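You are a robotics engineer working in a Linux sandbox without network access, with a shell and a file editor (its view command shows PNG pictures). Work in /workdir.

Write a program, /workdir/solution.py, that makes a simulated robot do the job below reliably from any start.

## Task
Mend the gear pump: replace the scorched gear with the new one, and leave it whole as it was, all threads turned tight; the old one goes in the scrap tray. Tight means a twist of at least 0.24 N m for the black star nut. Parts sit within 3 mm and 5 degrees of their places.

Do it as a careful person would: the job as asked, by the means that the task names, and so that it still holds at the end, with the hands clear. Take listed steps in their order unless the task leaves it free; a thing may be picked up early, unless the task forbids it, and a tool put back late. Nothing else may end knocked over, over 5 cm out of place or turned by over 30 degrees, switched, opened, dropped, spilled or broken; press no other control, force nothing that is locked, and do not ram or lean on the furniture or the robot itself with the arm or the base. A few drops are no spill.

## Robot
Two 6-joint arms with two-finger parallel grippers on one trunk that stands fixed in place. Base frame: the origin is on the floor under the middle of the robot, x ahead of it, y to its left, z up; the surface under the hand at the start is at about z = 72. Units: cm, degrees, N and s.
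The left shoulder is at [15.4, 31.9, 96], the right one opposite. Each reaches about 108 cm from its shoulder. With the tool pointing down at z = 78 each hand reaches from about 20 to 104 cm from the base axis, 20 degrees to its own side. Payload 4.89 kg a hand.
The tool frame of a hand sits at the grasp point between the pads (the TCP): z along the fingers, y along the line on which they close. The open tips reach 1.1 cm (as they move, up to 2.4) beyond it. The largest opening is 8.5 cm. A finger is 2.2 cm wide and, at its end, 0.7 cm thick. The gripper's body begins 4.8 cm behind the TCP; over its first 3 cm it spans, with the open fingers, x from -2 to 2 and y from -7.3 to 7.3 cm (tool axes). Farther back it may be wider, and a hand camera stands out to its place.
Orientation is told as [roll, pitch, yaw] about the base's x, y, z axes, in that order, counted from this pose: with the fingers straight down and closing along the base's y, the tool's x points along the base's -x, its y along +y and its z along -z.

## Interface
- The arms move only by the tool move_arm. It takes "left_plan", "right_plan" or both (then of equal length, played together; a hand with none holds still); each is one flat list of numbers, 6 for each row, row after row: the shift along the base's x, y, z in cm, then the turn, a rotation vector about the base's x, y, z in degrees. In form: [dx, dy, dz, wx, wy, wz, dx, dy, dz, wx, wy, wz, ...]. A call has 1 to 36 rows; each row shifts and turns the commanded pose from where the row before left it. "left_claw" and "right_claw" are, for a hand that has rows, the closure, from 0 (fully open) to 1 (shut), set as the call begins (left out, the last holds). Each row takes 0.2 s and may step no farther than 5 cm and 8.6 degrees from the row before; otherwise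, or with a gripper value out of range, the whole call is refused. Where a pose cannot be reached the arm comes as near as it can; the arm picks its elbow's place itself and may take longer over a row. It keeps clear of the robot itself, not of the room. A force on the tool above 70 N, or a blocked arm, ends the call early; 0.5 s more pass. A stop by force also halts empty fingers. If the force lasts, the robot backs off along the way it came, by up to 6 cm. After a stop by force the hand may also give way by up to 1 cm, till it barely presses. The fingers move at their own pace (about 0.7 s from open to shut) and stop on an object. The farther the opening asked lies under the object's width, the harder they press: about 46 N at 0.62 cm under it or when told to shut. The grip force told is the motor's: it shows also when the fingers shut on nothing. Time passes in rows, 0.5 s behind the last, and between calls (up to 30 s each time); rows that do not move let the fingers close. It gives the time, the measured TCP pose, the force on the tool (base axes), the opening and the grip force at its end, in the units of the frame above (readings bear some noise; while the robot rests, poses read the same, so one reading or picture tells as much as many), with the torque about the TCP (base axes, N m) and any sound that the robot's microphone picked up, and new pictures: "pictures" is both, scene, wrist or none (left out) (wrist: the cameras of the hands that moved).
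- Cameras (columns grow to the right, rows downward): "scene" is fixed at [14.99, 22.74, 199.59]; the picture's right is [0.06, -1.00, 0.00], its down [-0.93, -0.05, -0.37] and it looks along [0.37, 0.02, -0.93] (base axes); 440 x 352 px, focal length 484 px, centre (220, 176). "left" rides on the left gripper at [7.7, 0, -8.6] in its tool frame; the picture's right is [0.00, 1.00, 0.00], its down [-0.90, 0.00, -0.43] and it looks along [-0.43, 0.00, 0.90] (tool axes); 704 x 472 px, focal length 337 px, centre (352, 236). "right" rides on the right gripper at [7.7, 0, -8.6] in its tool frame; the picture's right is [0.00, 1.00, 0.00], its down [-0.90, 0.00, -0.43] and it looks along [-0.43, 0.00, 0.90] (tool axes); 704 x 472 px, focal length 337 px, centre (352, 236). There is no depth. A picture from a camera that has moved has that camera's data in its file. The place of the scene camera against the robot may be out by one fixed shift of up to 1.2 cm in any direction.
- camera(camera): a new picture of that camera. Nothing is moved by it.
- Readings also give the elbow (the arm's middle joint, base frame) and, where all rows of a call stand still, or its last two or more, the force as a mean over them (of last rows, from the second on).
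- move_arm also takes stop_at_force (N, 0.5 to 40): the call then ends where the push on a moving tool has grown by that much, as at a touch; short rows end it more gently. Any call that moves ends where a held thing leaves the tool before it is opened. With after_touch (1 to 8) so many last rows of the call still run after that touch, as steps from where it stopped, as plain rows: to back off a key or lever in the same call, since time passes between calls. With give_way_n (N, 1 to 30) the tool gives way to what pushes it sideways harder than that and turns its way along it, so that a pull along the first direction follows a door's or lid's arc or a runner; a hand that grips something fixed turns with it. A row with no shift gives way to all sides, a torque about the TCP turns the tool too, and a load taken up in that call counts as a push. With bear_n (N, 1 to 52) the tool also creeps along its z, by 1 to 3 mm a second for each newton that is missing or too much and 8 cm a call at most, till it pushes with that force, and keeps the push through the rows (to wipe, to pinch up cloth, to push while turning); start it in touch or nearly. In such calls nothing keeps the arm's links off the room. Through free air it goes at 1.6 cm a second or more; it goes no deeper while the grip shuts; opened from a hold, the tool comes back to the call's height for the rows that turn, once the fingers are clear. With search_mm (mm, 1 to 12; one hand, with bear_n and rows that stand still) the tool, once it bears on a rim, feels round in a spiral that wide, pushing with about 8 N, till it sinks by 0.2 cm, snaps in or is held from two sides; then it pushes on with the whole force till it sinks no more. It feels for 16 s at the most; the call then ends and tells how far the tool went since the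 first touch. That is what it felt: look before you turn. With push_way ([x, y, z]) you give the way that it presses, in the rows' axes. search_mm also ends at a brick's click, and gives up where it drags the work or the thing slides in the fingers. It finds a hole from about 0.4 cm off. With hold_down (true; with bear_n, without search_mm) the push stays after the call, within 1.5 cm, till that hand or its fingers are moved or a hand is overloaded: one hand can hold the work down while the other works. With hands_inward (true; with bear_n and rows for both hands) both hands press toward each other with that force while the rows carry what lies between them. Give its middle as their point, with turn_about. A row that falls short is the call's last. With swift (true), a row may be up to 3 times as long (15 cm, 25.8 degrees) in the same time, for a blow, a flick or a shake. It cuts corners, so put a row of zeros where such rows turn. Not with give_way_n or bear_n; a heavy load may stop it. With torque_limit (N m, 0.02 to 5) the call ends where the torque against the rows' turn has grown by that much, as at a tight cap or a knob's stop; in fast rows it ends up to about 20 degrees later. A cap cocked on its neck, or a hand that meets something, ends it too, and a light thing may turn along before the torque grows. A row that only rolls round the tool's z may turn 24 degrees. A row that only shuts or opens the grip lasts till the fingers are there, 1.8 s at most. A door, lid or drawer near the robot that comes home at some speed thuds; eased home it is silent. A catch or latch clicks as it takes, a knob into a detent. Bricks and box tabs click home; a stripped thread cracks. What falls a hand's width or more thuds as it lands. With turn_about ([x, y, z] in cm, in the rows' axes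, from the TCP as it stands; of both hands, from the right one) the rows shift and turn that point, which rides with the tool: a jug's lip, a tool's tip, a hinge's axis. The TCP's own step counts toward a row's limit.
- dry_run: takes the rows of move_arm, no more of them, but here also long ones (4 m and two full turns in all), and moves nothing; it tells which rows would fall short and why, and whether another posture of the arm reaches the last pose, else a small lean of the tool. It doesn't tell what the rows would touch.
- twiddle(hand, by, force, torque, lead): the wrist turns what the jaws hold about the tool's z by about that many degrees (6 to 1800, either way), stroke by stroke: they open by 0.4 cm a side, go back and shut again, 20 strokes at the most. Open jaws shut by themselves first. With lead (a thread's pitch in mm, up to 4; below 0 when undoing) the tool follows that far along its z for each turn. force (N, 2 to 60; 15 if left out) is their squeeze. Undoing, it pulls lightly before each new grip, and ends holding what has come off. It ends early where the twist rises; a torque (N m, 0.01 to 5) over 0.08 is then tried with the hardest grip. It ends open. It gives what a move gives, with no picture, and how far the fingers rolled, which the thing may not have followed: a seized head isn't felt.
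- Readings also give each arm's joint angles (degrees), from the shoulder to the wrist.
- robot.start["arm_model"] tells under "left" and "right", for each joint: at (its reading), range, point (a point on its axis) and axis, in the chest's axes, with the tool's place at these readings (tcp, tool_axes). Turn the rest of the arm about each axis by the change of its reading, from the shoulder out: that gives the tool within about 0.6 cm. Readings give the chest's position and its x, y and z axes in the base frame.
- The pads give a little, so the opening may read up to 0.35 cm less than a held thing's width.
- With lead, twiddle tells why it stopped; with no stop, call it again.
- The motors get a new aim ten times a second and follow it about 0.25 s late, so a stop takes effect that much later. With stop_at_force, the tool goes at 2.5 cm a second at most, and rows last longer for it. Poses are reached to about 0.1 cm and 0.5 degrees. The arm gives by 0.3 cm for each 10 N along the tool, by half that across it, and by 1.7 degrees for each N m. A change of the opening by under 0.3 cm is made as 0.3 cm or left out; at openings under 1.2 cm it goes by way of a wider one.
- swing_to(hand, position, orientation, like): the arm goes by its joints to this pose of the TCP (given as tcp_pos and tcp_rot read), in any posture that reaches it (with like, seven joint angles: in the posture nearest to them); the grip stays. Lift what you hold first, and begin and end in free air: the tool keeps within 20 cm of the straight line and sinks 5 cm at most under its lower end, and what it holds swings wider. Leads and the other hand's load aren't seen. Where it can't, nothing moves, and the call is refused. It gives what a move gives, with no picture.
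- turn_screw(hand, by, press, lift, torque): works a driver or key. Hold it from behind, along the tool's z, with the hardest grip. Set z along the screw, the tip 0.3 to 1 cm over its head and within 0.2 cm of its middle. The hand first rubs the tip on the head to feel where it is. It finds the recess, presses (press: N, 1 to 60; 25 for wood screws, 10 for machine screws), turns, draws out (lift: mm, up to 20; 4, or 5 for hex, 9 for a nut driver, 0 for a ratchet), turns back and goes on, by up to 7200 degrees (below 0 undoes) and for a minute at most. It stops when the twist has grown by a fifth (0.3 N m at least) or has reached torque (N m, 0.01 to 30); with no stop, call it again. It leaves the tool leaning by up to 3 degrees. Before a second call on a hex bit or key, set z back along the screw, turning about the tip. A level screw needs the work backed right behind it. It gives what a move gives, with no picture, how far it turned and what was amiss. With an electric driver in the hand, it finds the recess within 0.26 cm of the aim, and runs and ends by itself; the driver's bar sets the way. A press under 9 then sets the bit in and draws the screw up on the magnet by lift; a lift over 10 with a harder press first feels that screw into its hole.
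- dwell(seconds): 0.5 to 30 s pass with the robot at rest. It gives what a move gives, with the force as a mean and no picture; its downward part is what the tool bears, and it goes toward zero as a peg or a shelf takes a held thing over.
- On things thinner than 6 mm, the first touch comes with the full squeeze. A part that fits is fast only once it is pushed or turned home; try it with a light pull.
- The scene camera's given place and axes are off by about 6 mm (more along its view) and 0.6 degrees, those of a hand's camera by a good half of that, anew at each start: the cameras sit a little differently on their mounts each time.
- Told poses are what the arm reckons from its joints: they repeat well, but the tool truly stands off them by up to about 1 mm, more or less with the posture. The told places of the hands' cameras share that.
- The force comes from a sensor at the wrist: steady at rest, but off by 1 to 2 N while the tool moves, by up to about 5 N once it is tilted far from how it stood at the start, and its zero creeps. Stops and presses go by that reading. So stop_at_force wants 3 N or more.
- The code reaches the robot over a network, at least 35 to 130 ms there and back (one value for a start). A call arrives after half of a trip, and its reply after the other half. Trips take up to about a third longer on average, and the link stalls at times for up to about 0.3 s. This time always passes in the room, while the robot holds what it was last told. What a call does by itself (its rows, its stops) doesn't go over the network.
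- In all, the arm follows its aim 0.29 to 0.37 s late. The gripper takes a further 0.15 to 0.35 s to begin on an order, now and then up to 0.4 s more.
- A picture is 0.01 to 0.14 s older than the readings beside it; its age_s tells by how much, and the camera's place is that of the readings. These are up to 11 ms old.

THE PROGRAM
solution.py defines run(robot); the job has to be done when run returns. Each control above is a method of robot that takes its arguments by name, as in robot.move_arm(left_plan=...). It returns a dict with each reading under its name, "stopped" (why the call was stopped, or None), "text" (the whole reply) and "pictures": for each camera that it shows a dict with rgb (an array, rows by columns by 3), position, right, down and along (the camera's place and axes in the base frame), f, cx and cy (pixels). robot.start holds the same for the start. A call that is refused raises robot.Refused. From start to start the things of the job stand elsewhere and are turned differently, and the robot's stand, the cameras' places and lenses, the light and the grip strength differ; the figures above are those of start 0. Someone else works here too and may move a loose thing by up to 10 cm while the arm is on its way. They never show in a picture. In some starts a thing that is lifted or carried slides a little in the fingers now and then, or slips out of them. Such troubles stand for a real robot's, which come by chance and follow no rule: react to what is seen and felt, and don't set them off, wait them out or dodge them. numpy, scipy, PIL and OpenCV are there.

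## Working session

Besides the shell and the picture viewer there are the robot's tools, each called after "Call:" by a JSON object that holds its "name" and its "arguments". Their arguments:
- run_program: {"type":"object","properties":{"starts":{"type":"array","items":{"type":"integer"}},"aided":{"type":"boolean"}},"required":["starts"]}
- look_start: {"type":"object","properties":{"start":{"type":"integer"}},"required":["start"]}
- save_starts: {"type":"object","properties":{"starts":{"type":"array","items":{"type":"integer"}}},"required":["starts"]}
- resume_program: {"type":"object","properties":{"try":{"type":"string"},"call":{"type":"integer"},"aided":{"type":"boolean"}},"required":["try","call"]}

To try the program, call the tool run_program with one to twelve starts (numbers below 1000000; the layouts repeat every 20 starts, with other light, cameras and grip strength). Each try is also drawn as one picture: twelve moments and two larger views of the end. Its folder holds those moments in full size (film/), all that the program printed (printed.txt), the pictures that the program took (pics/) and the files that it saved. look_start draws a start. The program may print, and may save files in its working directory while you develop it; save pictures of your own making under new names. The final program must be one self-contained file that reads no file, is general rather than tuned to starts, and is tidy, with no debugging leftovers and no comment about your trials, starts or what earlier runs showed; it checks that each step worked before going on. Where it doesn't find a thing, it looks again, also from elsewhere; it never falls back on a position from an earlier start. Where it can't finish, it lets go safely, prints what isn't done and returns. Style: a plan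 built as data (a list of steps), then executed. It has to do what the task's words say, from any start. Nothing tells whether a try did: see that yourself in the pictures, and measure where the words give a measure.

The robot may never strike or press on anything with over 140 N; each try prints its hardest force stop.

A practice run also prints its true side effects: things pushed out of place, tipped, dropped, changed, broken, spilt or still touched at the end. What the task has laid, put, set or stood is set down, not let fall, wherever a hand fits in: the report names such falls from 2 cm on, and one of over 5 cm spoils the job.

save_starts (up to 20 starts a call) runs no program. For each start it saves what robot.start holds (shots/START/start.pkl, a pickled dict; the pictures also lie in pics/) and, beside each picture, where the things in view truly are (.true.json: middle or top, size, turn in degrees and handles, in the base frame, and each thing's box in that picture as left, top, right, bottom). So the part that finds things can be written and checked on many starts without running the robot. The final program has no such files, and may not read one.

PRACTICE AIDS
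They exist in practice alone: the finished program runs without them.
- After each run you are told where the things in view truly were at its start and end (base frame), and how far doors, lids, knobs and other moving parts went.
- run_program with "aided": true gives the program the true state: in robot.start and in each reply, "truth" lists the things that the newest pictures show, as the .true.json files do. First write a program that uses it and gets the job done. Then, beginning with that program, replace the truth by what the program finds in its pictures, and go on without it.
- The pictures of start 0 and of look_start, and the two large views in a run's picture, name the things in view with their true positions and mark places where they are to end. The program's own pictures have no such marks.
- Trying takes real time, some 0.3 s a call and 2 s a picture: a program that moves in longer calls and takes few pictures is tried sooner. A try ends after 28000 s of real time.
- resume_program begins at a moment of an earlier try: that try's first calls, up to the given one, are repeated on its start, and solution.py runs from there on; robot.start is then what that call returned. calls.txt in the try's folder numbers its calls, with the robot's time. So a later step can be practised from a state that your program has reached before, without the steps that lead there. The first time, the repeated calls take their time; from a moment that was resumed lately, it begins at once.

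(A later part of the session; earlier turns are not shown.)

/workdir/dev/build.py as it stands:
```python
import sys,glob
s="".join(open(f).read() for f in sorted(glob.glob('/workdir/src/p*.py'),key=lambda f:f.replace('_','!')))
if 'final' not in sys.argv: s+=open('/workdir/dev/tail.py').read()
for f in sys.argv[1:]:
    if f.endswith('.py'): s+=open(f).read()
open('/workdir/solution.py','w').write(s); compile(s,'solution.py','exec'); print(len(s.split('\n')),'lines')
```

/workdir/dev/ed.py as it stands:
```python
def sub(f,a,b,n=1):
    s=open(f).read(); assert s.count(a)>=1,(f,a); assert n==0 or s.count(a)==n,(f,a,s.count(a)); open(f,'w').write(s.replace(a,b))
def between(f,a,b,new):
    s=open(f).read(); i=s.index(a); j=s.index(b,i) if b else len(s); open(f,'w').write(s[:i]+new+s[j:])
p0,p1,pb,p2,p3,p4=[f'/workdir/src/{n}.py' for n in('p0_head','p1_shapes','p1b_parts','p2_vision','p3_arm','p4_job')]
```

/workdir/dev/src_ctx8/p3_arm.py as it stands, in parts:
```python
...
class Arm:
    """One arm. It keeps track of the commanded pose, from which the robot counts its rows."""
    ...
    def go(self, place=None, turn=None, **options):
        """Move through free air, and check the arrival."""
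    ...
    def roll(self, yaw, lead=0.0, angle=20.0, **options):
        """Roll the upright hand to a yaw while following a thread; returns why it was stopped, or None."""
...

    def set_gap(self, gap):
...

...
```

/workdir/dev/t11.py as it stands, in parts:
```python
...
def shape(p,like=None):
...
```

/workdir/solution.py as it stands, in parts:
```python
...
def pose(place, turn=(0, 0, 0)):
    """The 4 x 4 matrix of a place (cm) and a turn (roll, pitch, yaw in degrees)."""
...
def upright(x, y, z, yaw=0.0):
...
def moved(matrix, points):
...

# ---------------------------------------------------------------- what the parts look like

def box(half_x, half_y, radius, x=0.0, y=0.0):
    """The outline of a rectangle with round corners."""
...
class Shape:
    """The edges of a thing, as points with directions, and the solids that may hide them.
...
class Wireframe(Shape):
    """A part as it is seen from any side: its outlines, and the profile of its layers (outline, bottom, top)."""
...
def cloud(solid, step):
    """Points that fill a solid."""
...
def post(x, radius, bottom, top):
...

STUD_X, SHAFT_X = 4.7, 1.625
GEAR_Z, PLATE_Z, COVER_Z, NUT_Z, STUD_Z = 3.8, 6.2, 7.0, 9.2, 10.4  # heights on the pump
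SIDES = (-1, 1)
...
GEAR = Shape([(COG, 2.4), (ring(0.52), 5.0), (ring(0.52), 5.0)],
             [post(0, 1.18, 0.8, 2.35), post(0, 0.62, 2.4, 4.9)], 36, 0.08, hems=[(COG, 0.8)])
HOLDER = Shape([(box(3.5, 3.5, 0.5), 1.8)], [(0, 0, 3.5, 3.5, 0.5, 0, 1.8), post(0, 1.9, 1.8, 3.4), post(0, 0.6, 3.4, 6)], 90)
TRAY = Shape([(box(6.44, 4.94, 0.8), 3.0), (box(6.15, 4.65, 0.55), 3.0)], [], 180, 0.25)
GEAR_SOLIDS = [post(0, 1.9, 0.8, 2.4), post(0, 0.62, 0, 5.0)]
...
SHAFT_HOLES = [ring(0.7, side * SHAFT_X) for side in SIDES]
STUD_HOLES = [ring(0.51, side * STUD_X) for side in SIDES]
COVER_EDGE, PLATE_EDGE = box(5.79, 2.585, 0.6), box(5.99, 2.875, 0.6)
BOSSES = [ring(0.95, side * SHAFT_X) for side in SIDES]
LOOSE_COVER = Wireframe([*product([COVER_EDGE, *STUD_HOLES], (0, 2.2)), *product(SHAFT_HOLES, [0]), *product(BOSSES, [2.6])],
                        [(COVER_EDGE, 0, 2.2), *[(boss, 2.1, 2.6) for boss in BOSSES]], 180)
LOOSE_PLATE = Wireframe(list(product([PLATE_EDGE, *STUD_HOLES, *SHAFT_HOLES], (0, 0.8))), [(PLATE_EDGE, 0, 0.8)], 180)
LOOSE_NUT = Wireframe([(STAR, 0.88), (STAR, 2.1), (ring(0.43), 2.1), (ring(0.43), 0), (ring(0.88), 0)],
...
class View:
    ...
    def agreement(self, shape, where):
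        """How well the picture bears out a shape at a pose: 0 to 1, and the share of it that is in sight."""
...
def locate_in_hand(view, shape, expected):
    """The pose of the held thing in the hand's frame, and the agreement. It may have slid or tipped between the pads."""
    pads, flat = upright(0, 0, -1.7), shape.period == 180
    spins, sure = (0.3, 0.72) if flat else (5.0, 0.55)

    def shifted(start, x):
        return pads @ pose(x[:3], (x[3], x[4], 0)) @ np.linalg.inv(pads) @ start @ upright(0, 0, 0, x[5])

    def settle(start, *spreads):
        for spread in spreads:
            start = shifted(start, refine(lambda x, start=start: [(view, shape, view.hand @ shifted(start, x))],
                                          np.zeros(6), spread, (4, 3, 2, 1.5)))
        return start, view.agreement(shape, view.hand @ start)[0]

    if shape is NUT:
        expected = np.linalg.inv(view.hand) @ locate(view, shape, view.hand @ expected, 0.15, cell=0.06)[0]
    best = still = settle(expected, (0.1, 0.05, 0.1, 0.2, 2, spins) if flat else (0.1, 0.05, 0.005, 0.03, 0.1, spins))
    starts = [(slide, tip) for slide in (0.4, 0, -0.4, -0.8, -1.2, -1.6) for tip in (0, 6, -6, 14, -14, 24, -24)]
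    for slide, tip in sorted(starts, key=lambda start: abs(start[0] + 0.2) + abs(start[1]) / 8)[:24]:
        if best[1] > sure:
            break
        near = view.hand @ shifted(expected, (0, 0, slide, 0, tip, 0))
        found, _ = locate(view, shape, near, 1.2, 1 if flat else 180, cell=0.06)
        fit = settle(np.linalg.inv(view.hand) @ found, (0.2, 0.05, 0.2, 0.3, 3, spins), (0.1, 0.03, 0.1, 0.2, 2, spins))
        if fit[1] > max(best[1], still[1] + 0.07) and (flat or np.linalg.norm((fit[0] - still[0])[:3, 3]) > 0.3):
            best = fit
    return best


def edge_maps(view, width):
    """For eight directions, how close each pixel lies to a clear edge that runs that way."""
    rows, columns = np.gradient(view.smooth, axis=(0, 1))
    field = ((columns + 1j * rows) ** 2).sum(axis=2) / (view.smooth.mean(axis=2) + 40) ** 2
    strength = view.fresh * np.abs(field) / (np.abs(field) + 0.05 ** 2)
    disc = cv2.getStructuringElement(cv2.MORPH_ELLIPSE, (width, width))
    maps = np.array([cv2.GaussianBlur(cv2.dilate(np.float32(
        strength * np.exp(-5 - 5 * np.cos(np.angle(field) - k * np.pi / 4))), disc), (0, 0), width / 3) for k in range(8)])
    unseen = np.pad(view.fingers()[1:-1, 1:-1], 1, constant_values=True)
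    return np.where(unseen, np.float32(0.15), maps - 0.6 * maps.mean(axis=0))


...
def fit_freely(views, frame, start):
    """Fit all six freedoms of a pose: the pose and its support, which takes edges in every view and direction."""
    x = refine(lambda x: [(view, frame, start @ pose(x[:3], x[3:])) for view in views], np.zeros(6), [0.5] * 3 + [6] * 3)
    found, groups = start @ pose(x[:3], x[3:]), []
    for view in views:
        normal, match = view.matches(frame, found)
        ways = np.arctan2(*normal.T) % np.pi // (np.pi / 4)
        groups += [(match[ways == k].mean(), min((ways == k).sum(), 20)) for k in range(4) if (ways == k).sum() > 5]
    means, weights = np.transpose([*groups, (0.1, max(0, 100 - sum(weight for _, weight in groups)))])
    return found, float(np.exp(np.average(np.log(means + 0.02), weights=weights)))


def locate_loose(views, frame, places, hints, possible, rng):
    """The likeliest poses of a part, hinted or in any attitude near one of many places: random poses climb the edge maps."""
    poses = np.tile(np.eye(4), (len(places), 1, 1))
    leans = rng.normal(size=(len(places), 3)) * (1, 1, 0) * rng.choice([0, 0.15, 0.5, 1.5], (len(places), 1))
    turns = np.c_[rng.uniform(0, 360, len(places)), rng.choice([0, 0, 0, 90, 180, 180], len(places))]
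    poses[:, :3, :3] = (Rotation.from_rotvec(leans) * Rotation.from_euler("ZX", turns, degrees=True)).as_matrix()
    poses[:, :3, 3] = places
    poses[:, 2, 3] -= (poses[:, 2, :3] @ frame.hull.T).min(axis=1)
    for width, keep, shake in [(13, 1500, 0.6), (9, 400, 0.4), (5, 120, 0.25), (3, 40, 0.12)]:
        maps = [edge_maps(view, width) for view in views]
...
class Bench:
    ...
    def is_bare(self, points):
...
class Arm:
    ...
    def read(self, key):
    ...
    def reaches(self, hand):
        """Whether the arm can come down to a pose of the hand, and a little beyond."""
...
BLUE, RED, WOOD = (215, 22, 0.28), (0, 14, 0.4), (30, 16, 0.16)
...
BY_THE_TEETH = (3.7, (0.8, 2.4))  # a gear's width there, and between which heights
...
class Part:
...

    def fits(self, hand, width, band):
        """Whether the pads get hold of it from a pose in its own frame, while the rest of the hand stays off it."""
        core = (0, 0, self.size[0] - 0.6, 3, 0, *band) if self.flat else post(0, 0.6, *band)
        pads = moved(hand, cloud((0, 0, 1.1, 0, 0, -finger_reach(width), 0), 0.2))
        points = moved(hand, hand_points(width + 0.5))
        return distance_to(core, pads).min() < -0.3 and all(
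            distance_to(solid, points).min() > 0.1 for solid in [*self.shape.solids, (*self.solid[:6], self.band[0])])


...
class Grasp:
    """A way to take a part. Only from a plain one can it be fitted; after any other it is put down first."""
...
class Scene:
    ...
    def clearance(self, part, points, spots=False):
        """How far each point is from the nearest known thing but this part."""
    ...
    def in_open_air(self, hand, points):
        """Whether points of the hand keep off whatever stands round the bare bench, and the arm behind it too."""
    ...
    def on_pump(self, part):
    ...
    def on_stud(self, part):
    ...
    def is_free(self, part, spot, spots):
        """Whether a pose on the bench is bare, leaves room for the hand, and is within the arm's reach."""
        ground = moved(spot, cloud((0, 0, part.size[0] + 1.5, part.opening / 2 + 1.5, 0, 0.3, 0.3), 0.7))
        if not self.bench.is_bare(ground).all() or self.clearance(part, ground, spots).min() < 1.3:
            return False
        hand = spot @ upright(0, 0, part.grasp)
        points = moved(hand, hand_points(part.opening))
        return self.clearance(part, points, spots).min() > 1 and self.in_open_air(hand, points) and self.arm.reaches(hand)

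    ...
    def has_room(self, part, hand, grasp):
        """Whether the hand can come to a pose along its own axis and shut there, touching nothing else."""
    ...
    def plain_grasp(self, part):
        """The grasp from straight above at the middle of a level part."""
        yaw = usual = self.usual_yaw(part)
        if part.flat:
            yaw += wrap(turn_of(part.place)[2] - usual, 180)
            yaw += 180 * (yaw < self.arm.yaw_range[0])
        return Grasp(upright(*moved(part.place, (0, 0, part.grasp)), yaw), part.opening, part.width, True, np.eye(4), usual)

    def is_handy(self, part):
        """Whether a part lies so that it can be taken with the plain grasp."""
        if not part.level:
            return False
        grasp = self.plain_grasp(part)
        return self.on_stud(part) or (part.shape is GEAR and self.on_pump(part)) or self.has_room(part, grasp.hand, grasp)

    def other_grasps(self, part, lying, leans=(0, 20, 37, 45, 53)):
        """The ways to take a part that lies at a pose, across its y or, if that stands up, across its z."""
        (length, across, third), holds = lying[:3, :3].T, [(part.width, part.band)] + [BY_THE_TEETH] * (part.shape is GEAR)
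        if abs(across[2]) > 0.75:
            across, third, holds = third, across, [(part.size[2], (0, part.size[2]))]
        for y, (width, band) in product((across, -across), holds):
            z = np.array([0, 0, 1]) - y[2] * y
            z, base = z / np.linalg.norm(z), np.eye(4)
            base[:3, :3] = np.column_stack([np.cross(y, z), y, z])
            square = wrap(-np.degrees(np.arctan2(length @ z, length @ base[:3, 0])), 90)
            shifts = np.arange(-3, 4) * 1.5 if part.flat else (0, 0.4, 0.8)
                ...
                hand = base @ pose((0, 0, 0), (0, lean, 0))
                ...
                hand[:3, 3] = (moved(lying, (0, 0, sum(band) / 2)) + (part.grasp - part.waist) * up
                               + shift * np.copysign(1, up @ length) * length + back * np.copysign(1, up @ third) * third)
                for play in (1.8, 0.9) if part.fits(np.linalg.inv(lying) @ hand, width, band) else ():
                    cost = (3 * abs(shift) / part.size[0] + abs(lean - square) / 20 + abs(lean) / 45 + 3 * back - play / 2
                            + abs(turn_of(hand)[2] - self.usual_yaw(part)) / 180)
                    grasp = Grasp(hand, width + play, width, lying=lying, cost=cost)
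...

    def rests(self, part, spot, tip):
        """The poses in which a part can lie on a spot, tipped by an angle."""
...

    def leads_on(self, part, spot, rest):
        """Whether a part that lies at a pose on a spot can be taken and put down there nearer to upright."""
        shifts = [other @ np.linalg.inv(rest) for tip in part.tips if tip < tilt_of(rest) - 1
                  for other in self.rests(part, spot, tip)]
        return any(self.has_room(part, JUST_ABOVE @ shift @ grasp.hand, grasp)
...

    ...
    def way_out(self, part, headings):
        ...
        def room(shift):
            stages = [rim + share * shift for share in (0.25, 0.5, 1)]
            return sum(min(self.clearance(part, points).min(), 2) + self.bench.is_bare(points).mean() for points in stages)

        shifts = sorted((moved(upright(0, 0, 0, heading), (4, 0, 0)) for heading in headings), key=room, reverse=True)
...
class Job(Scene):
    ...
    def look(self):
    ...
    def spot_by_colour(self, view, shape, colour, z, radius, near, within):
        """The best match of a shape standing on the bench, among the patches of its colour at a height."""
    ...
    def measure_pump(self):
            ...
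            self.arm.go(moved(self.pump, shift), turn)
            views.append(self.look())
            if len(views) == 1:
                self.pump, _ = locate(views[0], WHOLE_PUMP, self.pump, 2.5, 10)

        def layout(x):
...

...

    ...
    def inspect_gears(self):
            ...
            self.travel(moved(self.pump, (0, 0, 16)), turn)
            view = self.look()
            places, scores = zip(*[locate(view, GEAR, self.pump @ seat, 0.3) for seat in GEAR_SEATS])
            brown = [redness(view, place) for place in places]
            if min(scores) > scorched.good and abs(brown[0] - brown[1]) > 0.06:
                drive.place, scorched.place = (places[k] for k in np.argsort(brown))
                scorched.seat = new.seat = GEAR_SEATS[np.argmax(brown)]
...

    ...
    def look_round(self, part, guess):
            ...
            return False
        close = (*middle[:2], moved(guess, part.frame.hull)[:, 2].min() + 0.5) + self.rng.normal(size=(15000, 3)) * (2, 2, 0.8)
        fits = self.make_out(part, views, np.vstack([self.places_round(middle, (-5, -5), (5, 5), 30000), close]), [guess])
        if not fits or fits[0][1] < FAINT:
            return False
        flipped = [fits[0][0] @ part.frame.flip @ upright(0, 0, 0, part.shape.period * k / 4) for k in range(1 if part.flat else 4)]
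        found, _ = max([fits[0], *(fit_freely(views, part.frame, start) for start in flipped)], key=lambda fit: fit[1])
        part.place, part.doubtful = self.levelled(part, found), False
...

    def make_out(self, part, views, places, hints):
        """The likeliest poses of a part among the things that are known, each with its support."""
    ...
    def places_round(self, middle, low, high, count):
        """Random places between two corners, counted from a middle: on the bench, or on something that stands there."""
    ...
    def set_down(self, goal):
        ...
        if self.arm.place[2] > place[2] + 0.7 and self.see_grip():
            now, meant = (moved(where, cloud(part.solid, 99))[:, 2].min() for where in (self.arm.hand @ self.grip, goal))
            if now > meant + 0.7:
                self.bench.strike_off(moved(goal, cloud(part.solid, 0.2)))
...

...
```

```bash
cd /workdir && cat > /tmp/e3.py <<'EOF'
exec(open('/workdir/dev/ed.py').read())
sub(pb,'''
STUD_X, SHAFT_X''','''

# ---------------------------------------------------------------- the things of the job, and the hand

STUD_X, SHAFT_X''')
sub(p1,'# ---------------------------------------------------------------- what the parts look like','# ---------------------------------------------------------------- shapes')
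sub(pb,'''HOLDER = Shape([(box(3.5, 3.5, 0.5), 1.8)], [(0, 0, 3.5, 3.5, 0.5, 0, 1.8), post(0, 1.9, 1.8, 3.4), post(0, 0.6, 3.4, 6)], 90)''',
'''HOLDER = Shape([(box(3.5, 3.5, 0.5), 1.8)],
               [(0, 0, 3.5, 3.5, 0.5, 0, 1.8), post(0, 1.9, 1.8, 3.4), post(0, 0.6, 3.4, 6)], 90)''')
sub(pb,'''LOOSE_COVER = Wireframe([*product([COVER_EDGE, *STUD_HOLES], (0, 2.2)), *product(SHAFT_HOLES, [0]), *product(BOSSES, [2.6])],
''','''LOOSE_COVER = Wireframe([*product([COVER_EDGE, *STUD_HOLES], (0, 2.2)), *product(SHAFT_HOLES, [0]),
                         *product(BOSSES, [2.6])],
''')
sub(p2,'''"""The pose of the held thing in the hand's frame, and the agreement. It may have slid or tipped between the pads."""''','''"""The pose of the held thing in the hand's frame, and the agreement. It may have slid or tipped in the grip."""''')
sub(p2,'''    maps = np.array([cv2.GaussianBlur(cv2.dilate(np.float32(
        strength * np.exp(-5 - 5 * np.cos(np.angle(field) - k * np.pi / 4))), disc), (0, 0), width / 3) for k in range(8)])
''','''    layers = [np.float32(strength * np.exp(-5 - 5 * np.cos(np.angle(field) - k * np.pi / 4))) for k in range(8)]
    maps = np.array([cv2.GaussianBlur(cv2.dilate(layer, disc), (0, 0), width / 3) for layer in layers])
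''')
sub(p2,'''for view in views], np.zeros(6), [0.5] * 3 + [6] * 3)''','''for view in views],
               np.zeros(6), [0.5] * 3 + [6] * 3)''')
sub(p2,'''"""The likeliest poses of a part, hinted or in any attitude near one of many places: random poses climb the edge maps."""''','''"""The likeliest poses of a part: the hints, and random poses near many places that have climbed the edge maps."""''')
sub(p4,'''        return self.clearance(part, points, spots).min() > 1 and self.in_open_air(hand, points) and self.arm.reaches(hand)''','''        return (self.clearance(part, points, spots).min() > 1 and self.in_open_air(hand, points)
                and self.arm.reaches(hand))''')
sub(p4,'''        return Grasp(upright(*moved(part.place, (0, 0, part.grasp)), yaw), part.opening, part.width, True, np.eye(4), usual)''','''        hand = upright(*moved(part.place, (0, 0, part.grasp)), yaw)
        return Grasp(hand, part.opening, part.width, plain=True, rest=np.eye(4), yaw=usual)''')
sub(p4,'''        return self.on_stud(part) or (part.shape is GEAR and self.on_pump(part)) or self.has_room(part, grasp.hand, grasp)''','''        fitted = self.on_stud(part) or (part.shape is GEAR and self.on_pump(part))
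        return fitted or self.has_room(part, grasp.hand, grasp)''')
sub(p4,'''        (length, across, third), holds = lying[:3, :3].T, [(part.width, part.band)] + [BY_THE_TEETH] * (part.shape is GEAR)
''','''        length, across, third = lying[:3, :3].T
        holds = [(part.width, part.band)] + [BY_THE_TEETH] * (part.shape is GEAR)
''')
sub(p4,'''                               + shift * np.copysign(1, up @ length) * length + back * np.copysign(1, up @ third) * third)''','''                               + shift * np.copysign(1, up @ length) * length
                               + back * np.copysign(1, up @ third) * third)''')
sub(p4,'''abs(lean) / 45 + 3 * back - play / 2
                            + abs(turn_of''','''abs(lean) / 45 + 3 * back
                            - play / 2 + abs(turn_of''')
sub(p4,'''            return sum(min(self.clearance(part, points).min(), 2) + self.bench.is_bare(points).mean() for points in stages)''','''            return sum(min(self.clearance(part, points).min(), 2) + self.bench.is_bare(points).mean()
                       for points in stages)''')
sub(p4,'''            views.append(self.look())
            tray = max(tray, self.spot_by_colour(views[-1], TRAY, RED, 2.0, 4, middle, 40), key=lambda fit: fit[1])
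            holder = max(holder, self.spot_by_colour(views[-1], HOLDER, WOOD, 1.8, 3, middle, 40), key=lambda fit: fit[1])
''','''            view = self.look()
            views.append(view)
            tray = max(tray, self.spot_by_colour(view, TRAY, RED, 2.0, 4, middle, 40), key=lambda fit: fit[1])
            holder = max(holder, self.spot_by_colour(view, HOLDER, WOOD, 1.8, 3, middle, 40), key=lambda fit: fit[1])
''')
between(p4,'''        close = (*middle[:2], moved(guess''','''        if not fits or fits[0][1]''','''        foot = (*middle[:2], moved(guess, part.frame.hull)[:, 2].min() + 0.5)
        places = np.vstack([foot + self.rng.normal(size=(15000, 3)) * (2, 2, 0.8),
                            self.places_round(middle, (-5, -5), (5, 5), 30000)])
        fits = self.make_out(part, views, places, [guess])
''')
sub(p4,'''        flipped = [fits[0][0] @ part.frame.flip @ upright(0, 0, 0, part.shape.period * k / 4) for k in range(1 if part.flat else 4)]''','''        flipped = [fits[0][0] @ part.frame.flip @ upright(0, 0, 0, part.shape.period * k / 4)
                   for k in range(1 if part.flat else 4)]''')
sub(p4,'''            now, meant = (moved(where, cloud(part.solid, 99))[:, 2].min() for where in (self.arm.hand @ self.grip, goal))
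''','''            corners = cloud(part.solid, 99)
            now, meant = (moved(where, corners)[:, 2].min() for where in (self.arm.hand @ self.grip, goal))
''')
# rests -> Part
between(p4,'    def rests(self, part, spot, tip):','    def leads_on','')
sub(p4,'''    def fits(self, hand, width, band):''','''    def rests(self, spot, tip):
        """The poses in which it can lie on a spot, tipped by an angle."""
        for spin, side in product(range(0, 360, 180 if self.flat and not tip else 90), SIDES if tip else (1,)):
            rest = pose((0, 0, 0), (0, side * tip, spin))
            rest[:3, 3] -= *moved(rest, self.frame.middle)[:2], moved(rest, self.frame.points)[:, 2].min()
            yield spot @ rest

    def fits(self, hand, width, band):''')
sub(p4,'self.rests(part, spot, tip)','part.rests(spot, tip)',2)
EOF
python /tmp/e3.py && python dev/build.py final && python /tmp/lint.py && python -c "import solution" && awk 'length>120{print FNR": "$0}' solution.py; sed -n 176,188p solution.py; rm -rf __pycache__
```

```text
    return covered


def post(x, radius, bottom, top):
    return (x, 0, radius, radius, radius, bottom, top)

STUD_X, SHAFT_X = 4.7, 1.625
GEAR_Z, PLATE_Z, COVER_Z, NUT_Z, STUD_Z = 3.8, 6.2, 7.0, 9.2, 10.4  # heights on the pump
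SIDES = (-1, 1)

STAR = toothed(7, [(a, 1.535 + 0.133 * np.cos(np.radians(7 * a))) for a in np.linspace(0, 180 / 7, 7)])
COG = toothed(10, [(0, 1.865), (2.2, 1.865), (7.05, 1.65), (9.7, 1.43), (11.4, 1.205), (18, 1.205)])
POCKET = np.array([(SHAFT_X + 2.0 * np.cos(a), 2.0 * np.sin(a)) for a in np.radians(np.linspace(-144, 144, 60))])Traceback (most recent call last):
  File "/tmp/e3.py", line 2, in <module>
    sub(pb,'''
    ~~~^^^^^^^
    STUD_X, SHAFT_X''','''
    ^^^^^^^^^^^^^^^^^^^^^^
    ...<2 lines>...
    
    
    STUD_X, SHAFT_X''')
    ^^^^^^^^^^^^^^^^^^^
  File "<string>", line 2, in sub
AssertionError: ('/workdir/src/p1b_parts.py', '\nSTUD_X, SHAFT_X')
```

```bash
cd /workdir && head -c 120 src/p1b_parts.py | od -c | head -5; tail -c 80 src/p1_shapes.py | od -c | tail -4; python - <<'EOF'
s=open('/tmp/e3.py').read()
s=s.replace("""sub(pb,'''
STUD_X, SHAFT_X''','''

# ---""","""sub(pb,'''STUD_X, SHAFT_X = 4.7''','''
# ---""").replace("""STUD_X, SHAFT_X''')
sub(p1""","""STUD_X, SHAFT_X = 4.7''')
sub(p1""")
open('/tmp/e3.py','w').write(s)
EOF
python /tmp/e3.py && python dev/build.py final && python /tmp/lint.py && python -c "import solution" && awk 'length>120{print FNR": "$0}' solution.py; sed -n 176,188p solution.py; rm -rf __pycache__
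```

```text
0000000   S   T   U   D   _   X   ,       S   H   A   F   T   _   X    
0000020   =       4   .   7   ,       1   .   6   2   5  \n   G   E   A
0000040   R   _   Z   ,       P   L   A   T   E   _   Z   ,       C   O
0000060   V   E   R   _   Z   ,       N   U   T   _   Z   ,       S   T
0000100   U   D   _   Z       =       3   .   8   ,       6   .   2   ,
0000040   r   n       (   x   ,       0   ,       r   a   d   i   u   s
0000060   ,       r   a   d   i   u   s   ,       r   a   d   i   u   s
0000100   ,       b   o   t   t   o   m   ,       t   o   p   )  \n  \n
0000120
1687 lines
once: []
max len 120 over120 0
[]
after block 222 SHAFT_HOLES = [ring(0.7, side * SHAFT_X) for side in SIDES]
after block 235 WRIST_Z = 24.2  # from the TCP to the middle of the wrist
    return covered


def post(x, radius, bottom, top):
    return (x, 0, radius, radius, radius, bottom, top)


# ---------------------------------------------------------------- the things of the job, and the hand

STUD_X, SHAFT_X = 4.7, 1.625
GEAR_Z, PLATE_Z, COVER_Z, NUT_Z, STUD_Z = 3.8, 6.2, 7.0, 9.2, 10.4  # heights on the pump
SIDES = (-1, 1)
```

```bash
cd /workdir && rm -rf dev/src_ctx9 && cp -r src dev/src_ctx9 && cp solution.py dev/final_a.py && md5sum solution.py
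```

```text
339e0e79727d117af03179b6c1e8cd4d  solution.py
```

Call:
{"name": "run_program", "arguments": {"starts": [100,101,102,103,104,105,106,107,108,109]}}

```text
start 100: the program ran to its end; ended at 917 s after 522 calls; force stops 0; side effects: none; picture: runs/046_start100/film.png
truly, at the start (base frame, cm): new gear middle [57.6, 8.5, 75.5], turned -61.0 degrees; bronze wear plate middle [59.5, 25.0, 78.6], turned -90.0 degrees; gear pump cover middle [59.5, 25.0, 80.3], turned -90.0 degrees; black star nut middle [59.5, 29.7, 82.3], turned -90.0 degrees; black star nut middle [59.5, 20.3, 82.3], turned -90.0 degrees; scrap top [70.0, 47.0, 72.4], turned -90.0 degrees; wooden gear holder middle [57.6, 8.5, 72.9], turned -61.0 degrees; thin blue hose middle [59.2, -17.7, 72.4]; thin blue hose middle [48.5, -17.7, 72.4]; thin blue hose middle [69.9, -17.7, 72.4]; scrap tray middle [70.0, 47.0, 73.5], turned -90.0 degrees
truly, at the end (base frame, cm): bronze wear plate middle [59.5, 25.0, 78.6], turned -90.0 degrees; gear pump cover middle [59.5, 25.1, 80.3], turned -90.0 degrees; black star nut middle [59.5, 29.7, 82.3], turned -17.0 degrees; black star nut middle [59.5, 20.3, 82.3], turned -15.0 degrees; scorched gear middle [70.0, 47.1, 74.9], turned -54.0 degrees; scrap top [70.0, 47.0, 72.4], turned -90.0 degrees; wooden gear holder middle [57.6, 8.5, 72.9], turned -61.0 degrees; scrap tray middle [70.0, 47.0, 73.5], turned -90.0 degrees; gear pump leaflet middle [88.9, 20.2, 85.3], turned -96.0 degrees
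Trouble with the step to take off the wear plate: a move was stopped (stopped in row 6 (left hand): the held thing left the tool; the commanded pose is now the measured one).
Trouble with the step to fit the wear plate: the wear plate is not in the hand.
The pump is mended.

start 101: the program ran to its end; ended at 826 s after 490 calls; force stops 0; side effects: none; picture: runs/046_start101/film.png
truly, at the start (base frame, cm): new gear middle [55.9, 0.5, 75.5], turned -50.0 degrees; bronze wear plate middle [49.5, 20.0, 78.6], turned -90.0 degrees; gear pump cover middle [49.5, 20.0, 80.3], turned -90.0 degrees; black star nut middle [49.5, 24.7, 82.3], turned -90.0 degrees; black star nut middle [49.5, 15.3, 82.3], turned -90.0 degrees; scrap top [60.0, 42.0, 72.4], turned -90.0 degrees; wooden gear holder middle [55.9, 0.5, 72.9], turned -50.0 degrees; scrap tray middle [60.0, 42.0, 73.5], turned -90.0 degrees; thin blue hose middle [59.9, -22.7, 72.4]; thin blue hose middle [49.2, -22.7, 72.4]; gear pump leaflet middle [78.2, 27.2, 85.3], turned -89.0 degrees
truly, at the end (base frame, cm): bronze wear plate middle [49.5, 20.0, 78.6], turned -90.0 degrees; gear pump cover middle [49.5, 20.1, 80.3], turned -90.0 degrees; black star nut middle [49.5, 24.7, 82.3], turned -21.0 degrees; black star nut middle [49.5, 15.3, 82.3], turned 145.0 degrees; scorched gear middle [60.0, 42.2, 74.9], turned -54.0 degrees; scrap top [60.0, 42.0, 72.4], turned -90.0 degrees; wooden gear holder middle [55.9, 0.5, 72.9], turned -50.0 degrees; scrap tray middle [60.0, 42.0, 73.5], turned -90.0 degrees; gear pump leaflet middle [78.2, 27.2, 85.3], turned -89.0 degrees; blue hose coupler middle [36.2, -33.2, 72.8], turned -127.0 degrees
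The pump is mended.

start 102: the program ran to its end; ended at 826 s after 484 calls; force stops 0; side effects: none; picture: runs/046_start102/film.png
truly, at the start (base frame, cm): new gear middle [56.9, -0.4, 75.5], turned -121.0 degrees; bronze wear plate middle [54.5, 20.0, 78.6], turned -90.0 degrees; gear pump cover middle [54.5, 20.0, 80.3], turned -90.0 degrees; black star nut middle [54.5, 24.7, 82.3], turned -90.0 degrees; black star nut middle [54.5, 15.3, 82.3], turned -90.0 degrees; scrap top [65.0, 42.0, 72.4], turned -90.0 degrees; wooden gear holder middle [56.9, -0.4, 72.9], turned -121.0 degrees; scrap tray middle [65.0, 42.0, 73.5], turned -90.0 degrees
truly, at the end (base frame, cm): bronze wear plate middle [54.5, 20.1, 78.6], turned -90.0 degrees; gear pump cover middle [54.5, 20.1, 80.3], turned -90.0 degrees; black star nut middle [54.5, 24.7, 82.3], turned -21.0 degrees; black star nut middle [54.5, 15.3, 82.3], turned -20.0 degrees; scorched gear middle [65.0, 42.3, 74.9], turned -54.0 degrees; scrap top [65.0, 42.0, 72.4], turned -90.0 degrees; wooden gear holder middle [56.9, -0.4, 72.9], turned -121.0 degrees; scrap tray middle [65.0, 42.0, 73.5], turned -90.0 degrees; gear pump leaflet middle [85.4, 25.8, 85.3], turned -91.0 degrees
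The pump is mended.

start 103: the program ran to its end; ended at 849 s after 486 calls; force stops 0; side effects: none; picture: runs/046_start103/film.png
truly, at the start (base frame, cm): new gear middle [67.4, 2.0, 75.5], turned -90.0 degrees; bronze wear plate middle [59.5, 25.0, 78.6], turned -90.0 degrees; gear pump cover middle [59.5, 25.0, 80.3], turned -90.0 degrees; black star nut middle [59.5, 29.7, 82.3], turned -90.0 degrees; black star nut middle [59.5, 20.3, 82.3], turned -90.0 degrees; scrap top [70.0, 47.0, 72.4], turned -90.0 degrees; wooden gear holder middle [67.4, 2.0, 72.9], turned -90.0 degrees; thin blue hose middle [59.2, -17.7, 72.4]; thin blue hose middle [48.5, -17.7, 72.4]; thin blue hose middle [69.9, -17.7, 72.4]; scrap tray middle [70.0, 47.0, 73.5], turned -90.0 degrees; gear pump leaflet middle [87.9, 22.2, 85.3], turned -92.0 degrees; blue hose coupler middle [56.9, -28.2, 72.8], turned -127.0 degrees; blue hose coupler middle [50.8, -28.2, 72.8], turned -146.0 degrees; blue hose coupler middle [61.5, -28.2, 72.8], turned -146.0 degrees; blue hose coupler middle [46.2, -28.2, 72.8], turned -127.0 degrees
truly, at the end (base frame, cm): bronze wear plate middle [59.5, 25.0, 78.6], turned -90.0 degrees; gear pump cover middle [59.4, 25.0, 80.3], turned -90.0 degrees; black star nut middle [59.5, 29.7, 82.3], turned -19.0 degrees; black star nut middle [59.5, 20.3, 82.3], turned -23.0 degrees; scorched gear middle [70.0, 47.3, 74.9], turned -54.0 degrees; scrap top [70.0, 47.0, 72.4], turned -90.0 degrees; wooden gear holder middle [67.4, 2.0, 72.9], turned -90.0 degrees; gear pump leaflet middle [87.9, 22.2, 85.3], turned -92.0 degrees; scrap tray middle [70.0, 47.0, 73.5], turned -90.0 degrees
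The pump is mended.

start 104: the program ran to its end; ended at 856 s after 479 calls; force stops 0; side effects: none; picture: runs/046_start104/film.png
truly, at the start (base frame, cm): new gear middle [38.9, 0.8, 75.5], turned -91.0 degrees; bronze wear plate middle [39.5, 15.0, 78.6], turned -90.0 degrees; gear pump cover middle [39.5, 15.0, 80.3], turned -90.0 degrees; black star nut middle [39.5, 19.7, 82.3], turned -90.0 degrees; black star nut middle [39.5, 10.3, 82.3], turned -90.0 degrees; scrap top [50.0, 37.0, 72.4], turned -90.0 degrees; gear pump leaflet middle [69.2, 11.6, 85.3], turned -96.0 degrees; wooden gear holder middle [38.9, 0.8, 72.9], turned -91.0 degrees; scrap tray middle [50.0, 37.0, 73.5], turned -90.0 degrees
truly, at the end (base frame, cm): bronze wear plate middle [39.5, 15.0, 78.6], turned -90.0 degrees; gear pump cover middle [39.5, 15.0, 80.3], turned -90.0 degrees; black star nut middle [39.5, 19.7, 82.3], turned -23.0 degrees; black star nut middle [39.5, 10.3, 82.3], turned -19.0 degrees; scorched gear middle [49.9, 37.3, 74.9], turned -90.0 degrees; scrap top [50.0, 37.0, 72.4], turned -90.0 degrees; wooden gear holder middle [38.9, 0.8, 72.9], turned -91.0 degrees; scrap tray middle [50.0, 37.0, 73.5], turned -90.0 degrees; gear pump leaflet middle [69.2, 11.6, 85.3], turned -96.0 degrees; blue hose coupler middle [30.8, -38.2, 72.8], turned -146.0 degrees; blue hose coupler middle [26.2, -38.2, 72.8], turned -127.0 degrees; blue hose coupler middle [36.9, -38.2, 72.8], turned -127.0 degrees; blue hose coupler middle [41.5, -38.2, 72.8], turned -146.0 degrees; hose chart middle [66.9, -60.0, 85.3], turned -90.0 degrees; blue hose coupler middle [47.6, -38.2, 72.8], turned -127.0 degrees
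The pump is mended.

start 105: the program ran to its end; ended at 1279 s after 737 calls; force stops 0; side effects: none; picture: runs/046_start105/film.png
truly, at the start (base frame, cm): new gear middle [47.4, 4.4, 75.5], turned -62.0 degrees; bronze wear plate middle [49.5, 25.0, 78.6], turned -90.0 degrees; gear pump cover middle [49.5, 25.0, 80.3], turned -90.0 degrees; black star nut middle [49.5, 29.7, 82.3], turned -90.0 degrees; black star nut middle [49.5, 20.3, 82.3], turned -90.0 degrees; scrap top [60.0, 47.0, 72.4], turned -90.0 degrees; wooden gear holder middle [47.4, 4.4, 72.9], turned -62.0 degrees; scrap tray middle [60.0, 47.0, 73.5], turned -90.0 degrees; thin blue hose middle [49.2, -17.7, 72.4]; thin blue hose middle [38.5, -17.7, 72.4]
truly, at the end (base frame, cm): bronze wear plate middle [49.6, 25.0, 78.6], turned -90.0 degrees; gear pump cover middle [49.5, 25.0, 80.3], turned -90.0 degrees; black star nut middle [49.5, 29.7, 82.3], turned -26.0 degrees; black star nut middle [49.5, 20.3, 82.3], turned 124.0 degrees; scorched gear middle [59.9, 47.3, 74.9], turned -54.0 degrees; scrap top [60.0, 47.0, 72.4], turned -90.0 degrees; wooden gear holder middle [47.4, 4.4, 72.9], turned -62.0 degrees; scrap tray middle [60.0, 47.0, 73.5], turned -90.0 degrees; gear pump leaflet middle [80.9, 31.6, 85.3], turned -91.0 degrees
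Trouble with the step to fit the wear plate: a move was stopped (stopped in row 6 (left hand): the held thing left the tool; the commanded pose is now the measured one).
Trouble with the step to screw on the first nut: a move was stopped (stopped in row 5 (left hand): the held thing left the tool; the commanded pose is now the measured one).
The pump is mended.

start 106: the program ran to its end; ended at 967 s after 558 calls; force stops 0; side effects: none; picture: runs/046_start106/film.png
truly, at the start (base frame, cm): new gear middle [50.8, 6.9, 75.5], turned -80.0 degrees; bronze wear plate middle [44.5, 25.0, 78.6], turned -90.0 degrees; gear pump cover middle [44.5, 25.0, 80.3], turned -90.0 degrees; black star nut middle [44.5, 29.7, 82.3], turned -90.0 degrees; black star nut middle [44.5, 20.3, 82.3], turned -90.0 degrees; scrap top [55.0, 47.0, 72.4], turned -90.0 degrees; wooden gear holder middle [50.8, 6.9, 72.9], turned -80.0 degrees; scrap tray middle [55.0, 47.0, 73.5], turned -90.0 degrees; gear pump leaflet middle [73.0, 17.1, 85.3], turned -88.0 degrees; thin blue hose middle [44.2, -17.7, 72.4]; thin blue hose middle [54.9, -17.7, 72.4]; thin blue hose middle [33.5, -17.7, 72.4]
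truly, at the end (base frame, cm): bronze wear plate middle [44.5, 25.0, 78.6], turned -90.0 degrees; gear pump cover middle [44.5, 25.1, 80.3], turned -90.0 degrees; black star nut middle [44.5, 29.7, 82.3], turned -21.0 degrees; black star nut middle [44.5, 20.3, 82.3], turned 94.0 degrees; scorched gear middle [55.0, 47.2, 74.9], turned -54.0 degrees; scrap top [55.0, 47.0, 72.4], turned -90.0 degrees; wooden gear holder middle [50.8, 6.9, 72.9], turned -80.0 degrees; scrap tray middle [55.0, 47.0, 73.5], turned -90.0 degrees; gear pump leaflet middle [73.0, 17.1, 85.3], turned -88.0 degrees
The pump is mended.

start 107: the program ran to its end; ended at 844 s after 489 calls; force stops 0; side effects: none; picture: runs/046_start107/film.png
truly, at the start (base frame, cm): new gear middle [54.6, 10.9, 75.5], turned -78.0 degrees; bronze wear plate middle [44.5, 25.0, 78.6], turned -90.0 degrees; gear pump cover middle [44.5, 25.0, 80.3], turned -90.0 degrees; black star nut middle [44.5, 29.7, 82.3], turned -90.0 degrees; black star nut middle [44.5, 20.3, 82.3], turned -90.0 degrees; scrap top [55.0, 47.0, 72.4], turned -90.0 degrees; wooden gear holder middle [54.6, 10.9, 72.9], turned -78.0 degrees; scrap tray middle [55.0, 47.0, 73.5], turned -90.0 degrees; thin blue hose middle [44.2, -17.7, 72.4]; thin blue hose middle [54.9, -17.7, 72.4]
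truly, at the end (base frame, cm): bronze wear plate middle [44.6, 25.0, 78.6], turned -90.0 degrees; gear pump cover middle [44.6, 25.1, 80.3], turned -90.0 degrees; black star nut middle [44.5, 29.7, 82.3], turned -19.0 degrees; black star nut middle [44.5, 20.3, 82.3], turned -18.0 degrees; scorched gear middle [55.0, 47.2, 74.9], turned -54.0 degrees; scrap top [55.0, 47.0, 72.4], turned -90.0 degrees; wooden gear holder middle [54.6, 10.9, 72.9], turned -78.0 degrees; scrap tray middle [55.0, 47.0, 73.5], turned -90.0 degrees; gear pump leaflet middle [72.9, 29.3, 85.3], turned -93.0 degrees
The pump is mended.

start 108: the program ran to its end; ended at 894 s after 511 calls; force stops 0; side effects: none; picture: runs/046_start108/film.png
truly, at the start (base frame, cm): new gear middle [55.4, -10.1, 75.5], turned -114.0 degrees; bronze wear plate middle [54.5, 15.0, 78.6], turned -90.0 degrees; gear pump cover middle [54.5, 15.0, 80.3], turned -90.0 degrees; black star nut middle [54.5, 19.7, 82.3], turned -90.0 degrees; black star nut middle [54.5, 10.3, 82.3], turned -90.0 degrees; scrap top [65.0, 37.0, 72.4], turned -90.0 degrees; wooden gear holder middle [55.4, -10.1, 72.9], turned -114.0 degrees; gear pump leaflet middle [85.1, 11.0, 85.3], turned -80.0 degrees; thin blue hose middle [54.2, -27.7, 72.4]; scrap tray middle [65.0, 37.0, 73.5], turned -90.0 degrees; thin blue hose middle [64.9, -27.7, 72.4]; thin blue hose middle [43.5, -27.7, 72.4]
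truly, at the end (base frame, cm): bronze wear plate middle [54.5, 15.0, 78.6], turned -90.0 degrees; gear pump cover middle [54.5, 15.0, 80.3], turned -90.0 degrees; black star nut middle [54.5, 19.7, 82.3], turned -22.0 degrees; black star nut middle [54.5, 10.3, 82.3], turned -21.0 degrees; scorched gear middle [65.2, 37.3, 74.9], turned -91.0 degrees; scrap top [65.0, 37.0, 72.4], turned -90.0 degrees; wooden gear holder middle [55.4, -10.2, 72.9], turned -114.0 degrees; scrap tray middle [65.0, 37.0, 73.5], turned -90.0 degrees; gear pump leaflet middle [85.1, 11.0, 85.3], turned -80.0 degrees; blue hose coupler middle [41.2, -38.2, 72.8], turned -127.0 degrees; blue hose coupler middle [45.8, -38.2, 72.8], turned -146.0 degrees
Trouble with the step to take off the wear plate: the wear plate is not in the hand.
The pump is mended.

start 109: the program ran to its end; ended at 793 s after 487 calls; force stops 0; side effects: none; picture: runs/046_start109/film.png
truly, at the start (base frame, cm): new gear middle [64.1, -6.7, 75.5], turned -52.0 degrees; bronze wear plate middle [54.5, 15.0, 78.6], turned -90.0 degrees; gear pump cover middle [54.5, 15.0, 80.3], turned -90.0 degrees; black star nut middle [54.5, 19.7, 82.3], turned -90.0 degrees; black star nut middle [54.5, 10.3, 82.3], turned -90.0 degrees; scrap top [65.0, 37.0, 72.4], turned -90.0 degrees; wooden gear holder middle [64.1, -6.7, 72.9], turned -52.0 degrees; gear pump leaflet middle [83.2, 17.0, 85.3], turned -91.0 degrees; scrap tray middle [65.0, 37.0, 73.5], turned -90.0 degrees
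truly, at the end (base frame, cm): bronze wear plate middle [54.5, 15.1, 78.6], turned -90.0 degrees; gear pump cover middle [54.5, 15.0, 80.3], turned -90.0 degrees; black star nut middle [54.5, 19.7, 82.3], turned -23.0 degrees; black star nut middle [54.5, 10.3, 82.3], turned -25.0 degrees; scorched gear middle [65.0, 37.3, 74.9], turned -90.0 degrees; scrap top [65.0, 37.0, 72.4], turned -90.0 degrees; wooden gear holder middle [64.1, -6.7, 72.9], turned -52.0 degrees; scrap tray middle [65.0, 37.0, 73.5], turned -90.0 degrees; gear pump leaflet middle [83.2, 17.0, 85.3], turned -91.0 degrees; blue hose coupler middle [41.2, -38.2, 72.8], turned -127.0 degrees; blue hose coupler middle [45.8, -38.2, 72.8], turned -146.0 degrees
The pump is mended.
```

```bash
cd /workdir; ls runs/046_start101 runs/046_start101/film; ls runs/046_start101/pics | wc -l; tail -32 runs/046_start101/calls.txt | cut -c1-220
```

```text
runs/046_start101:
calls.txt
film
film.png
pics
printed.txt
solution.py

runs/046_start101/film:
00_0s.png
01_40s.png
02_82s.png
03_106s.png
04_155s.png
05_194s.png
06_273s.png
07_341s.png
08_471s.png
09_584s.png
10_761s.png
11_826s.png
172
459 784.0 s move_arm
460 784.9 s move_arm
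461 787.1 s move_arm
462 788.1 s move_arm
463 789.4 s move_arm
464 789.5 s camera
465 790.6 s move_arm
466 792.3 s move_arm
467 795.3 s move_arm
468 796.2 s move_arm
469 796.2 s camera
470 797.6 s move_arm
471 800.9 s move_arm
472 801.0 s camera
473 803.3 s move_arm
474 804.8 s move_arm
475 806.3 s move_arm
476 807.2 s move_arm
477 808.8 s move_arm
478 810.9 s move_arm
479 812.4 s move_arm
480 813.3 s move_arm
481 814.2 s move_arm
482 816.4 s move_arm
483 817.5 s move_arm
484 818.9 s move_arm
485 818.9 s camera
486 820.1 s move_arm
487 822.0 s move_arm
488 824.9 s move_arm
489 825.8 s move_arm
490 825.9 s camera
```

View /workdir/runs/046_start101/film.png

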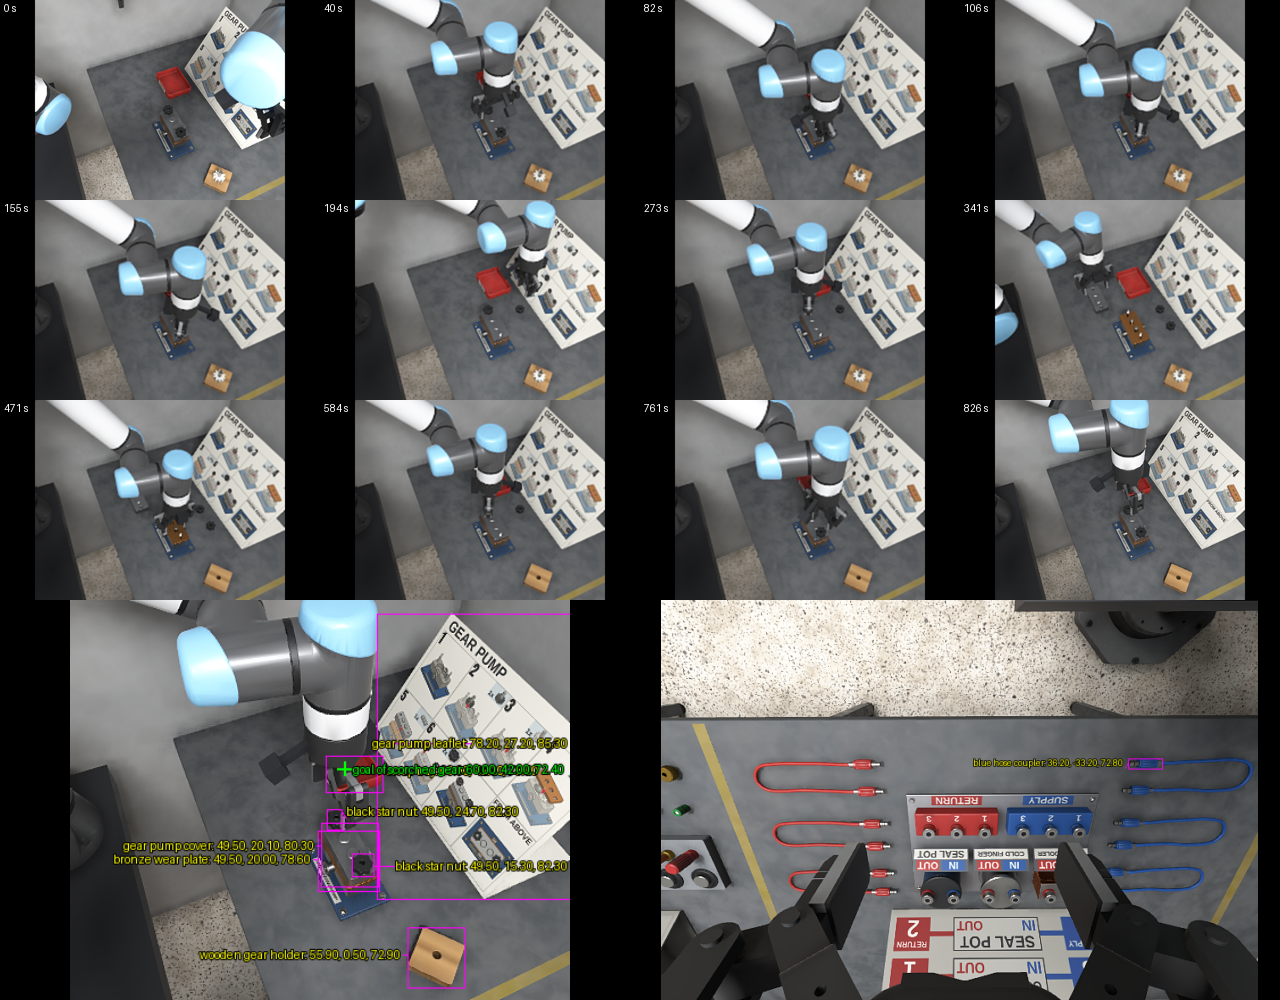

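```bash
cd /workdir && cat > dev/pr_twist.py <<'EOF'

def run(robot):
    arm=Arm(robot,"left")
    def nuts():
        r=robot.camera(camera="left")
        return sorted([t for t in r["truth"] if t["name"]=="black star nut" and "centre" in t],key=lambda t:t["centre"][1])
    N=nuts(); print([(t["centre"],t["yaw"],t["tilt"]) for t in N])
    for t in N:
        x,y,z=t["centre"]
        arm.go((x,y,92),(0,0,40),gap=4.6); arm.go((x,y,84.4),(0,0,40),step=1.0); arm.set_gap(0)
        out=[]
        for k in range(9):
            arm.roll(arm.turn[2]-3,angle=1.5)
            m=min([u for u in nuts()],key=lambda u:abs(u["centre"][1]-y))
            tz=float(arm.read("torque")[2]); out.append((round(tz,2),m["yaw"]))
            if abs(tz)>0.36: break
        print("nut y",y,"start yaw",t["yaw"],out)
        arm.set_gap(4.6); arm.go((x,y,92))
EOF
python dev/build.py final dev/pr_twist.py
```

```text
1705 lines
```

Call:
{"name": "resume_program", "arguments": {"try": "runs/046_start101", "call": 490, "aided": true}}

```text
start 101: the program ran to its end; ended at 850 s after 21 calls; force stops 0; side effects: none; picture: runs/047_start101/film.png
truly, at the start (base frame, cm): new gear middle [55.9, 0.5, 75.5], turned -50.0 degrees; bronze wear plate middle [49.5, 20.0, 78.6], turned -90.0 degrees; gear pump cover middle [49.5, 20.0, 80.3], turned -90.0 degrees; black star nut middle [49.5, 24.7, 82.3], turned -90.0 degrees; black star nut middle [49.5, 15.3, 82.3], turned -90.0 degrees; scrap top [60.0, 42.0, 72.4], turned -90.0 degrees; wooden gear holder middle [55.9, 0.5, 72.9], turned -50.0 degrees; scrap tray middle [60.0, 42.0, 73.5], turned -90.0 degrees; thin blue hose middle [59.9, -22.7, 72.4]; thin blue hose middle [49.2, -22.7, 72.4]; gear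 pump leaflet middle [78.2, 27.2, 85.3], turned -89.0 degrees
truly, at the end (base frame, cm): bronze wear plate middle [49.5, 20.0, 78.6], turned -90.0 degrees; gear pump cover middle [49.5, 20.1, 80.3], turned -90.0 degrees; black star nut middle [49.5, 24.7, 82.3], turned -22.0 degrees; black star nut middle [49.5, 15.3, 82.3], turned 143.0 degrees; scrap tray middle [60.0, 42.0, 73.5], turned -90.0 degrees; gear pump leaflet middle [78.2, 27.2, 85.3], turned -89.0 degrees; wooden gear holder middle [55.9, 0.5, 72.9], turned -50.0 degrees; blue hose coupler middle [36.2, -33.2, 72.8], turned -127.0 degrees
[([49.5, 15.3, 82.3], 145.0, 0), ([49.5, 24.7, 82.3], -21.0, 0)]
nut y 15.3 start yaw 145.0 [(0.51, 143.0)]
nut y 24.7 start yaw -21.0 [(0.26, -21.0), (0.2, -21.0), (0.31, -21.0), (0.49, -22.0)]
```

```bash
cd /workdir && md5sum solution.py dev/final_a.py && tail -5 solution.py; tail -1 runs/046_start105/calls.txt; tail -1 runs/046_start106/calls.txt
```

```text
1b9f5e465bbebceba2a7fb8fe6e3cd06  solution.py
339e0e79727d117af03179b6c1e8cd4d  dev/final_a.py
            m=min([u for u in nuts()],key=lambda u:abs(u["centre"][1]-y))
            tz=float(arm.read("torque")[2]); out.append((round(tz,2),m["yaw"]))
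            if abs(tz)>0.36: break
        print("nut y",y,"start yaw",t["yaw"],out)
        arm.set_gap(4.6); arm.go((x,y,92))
737 1279.5 s camera
558 967.0 s camera
```

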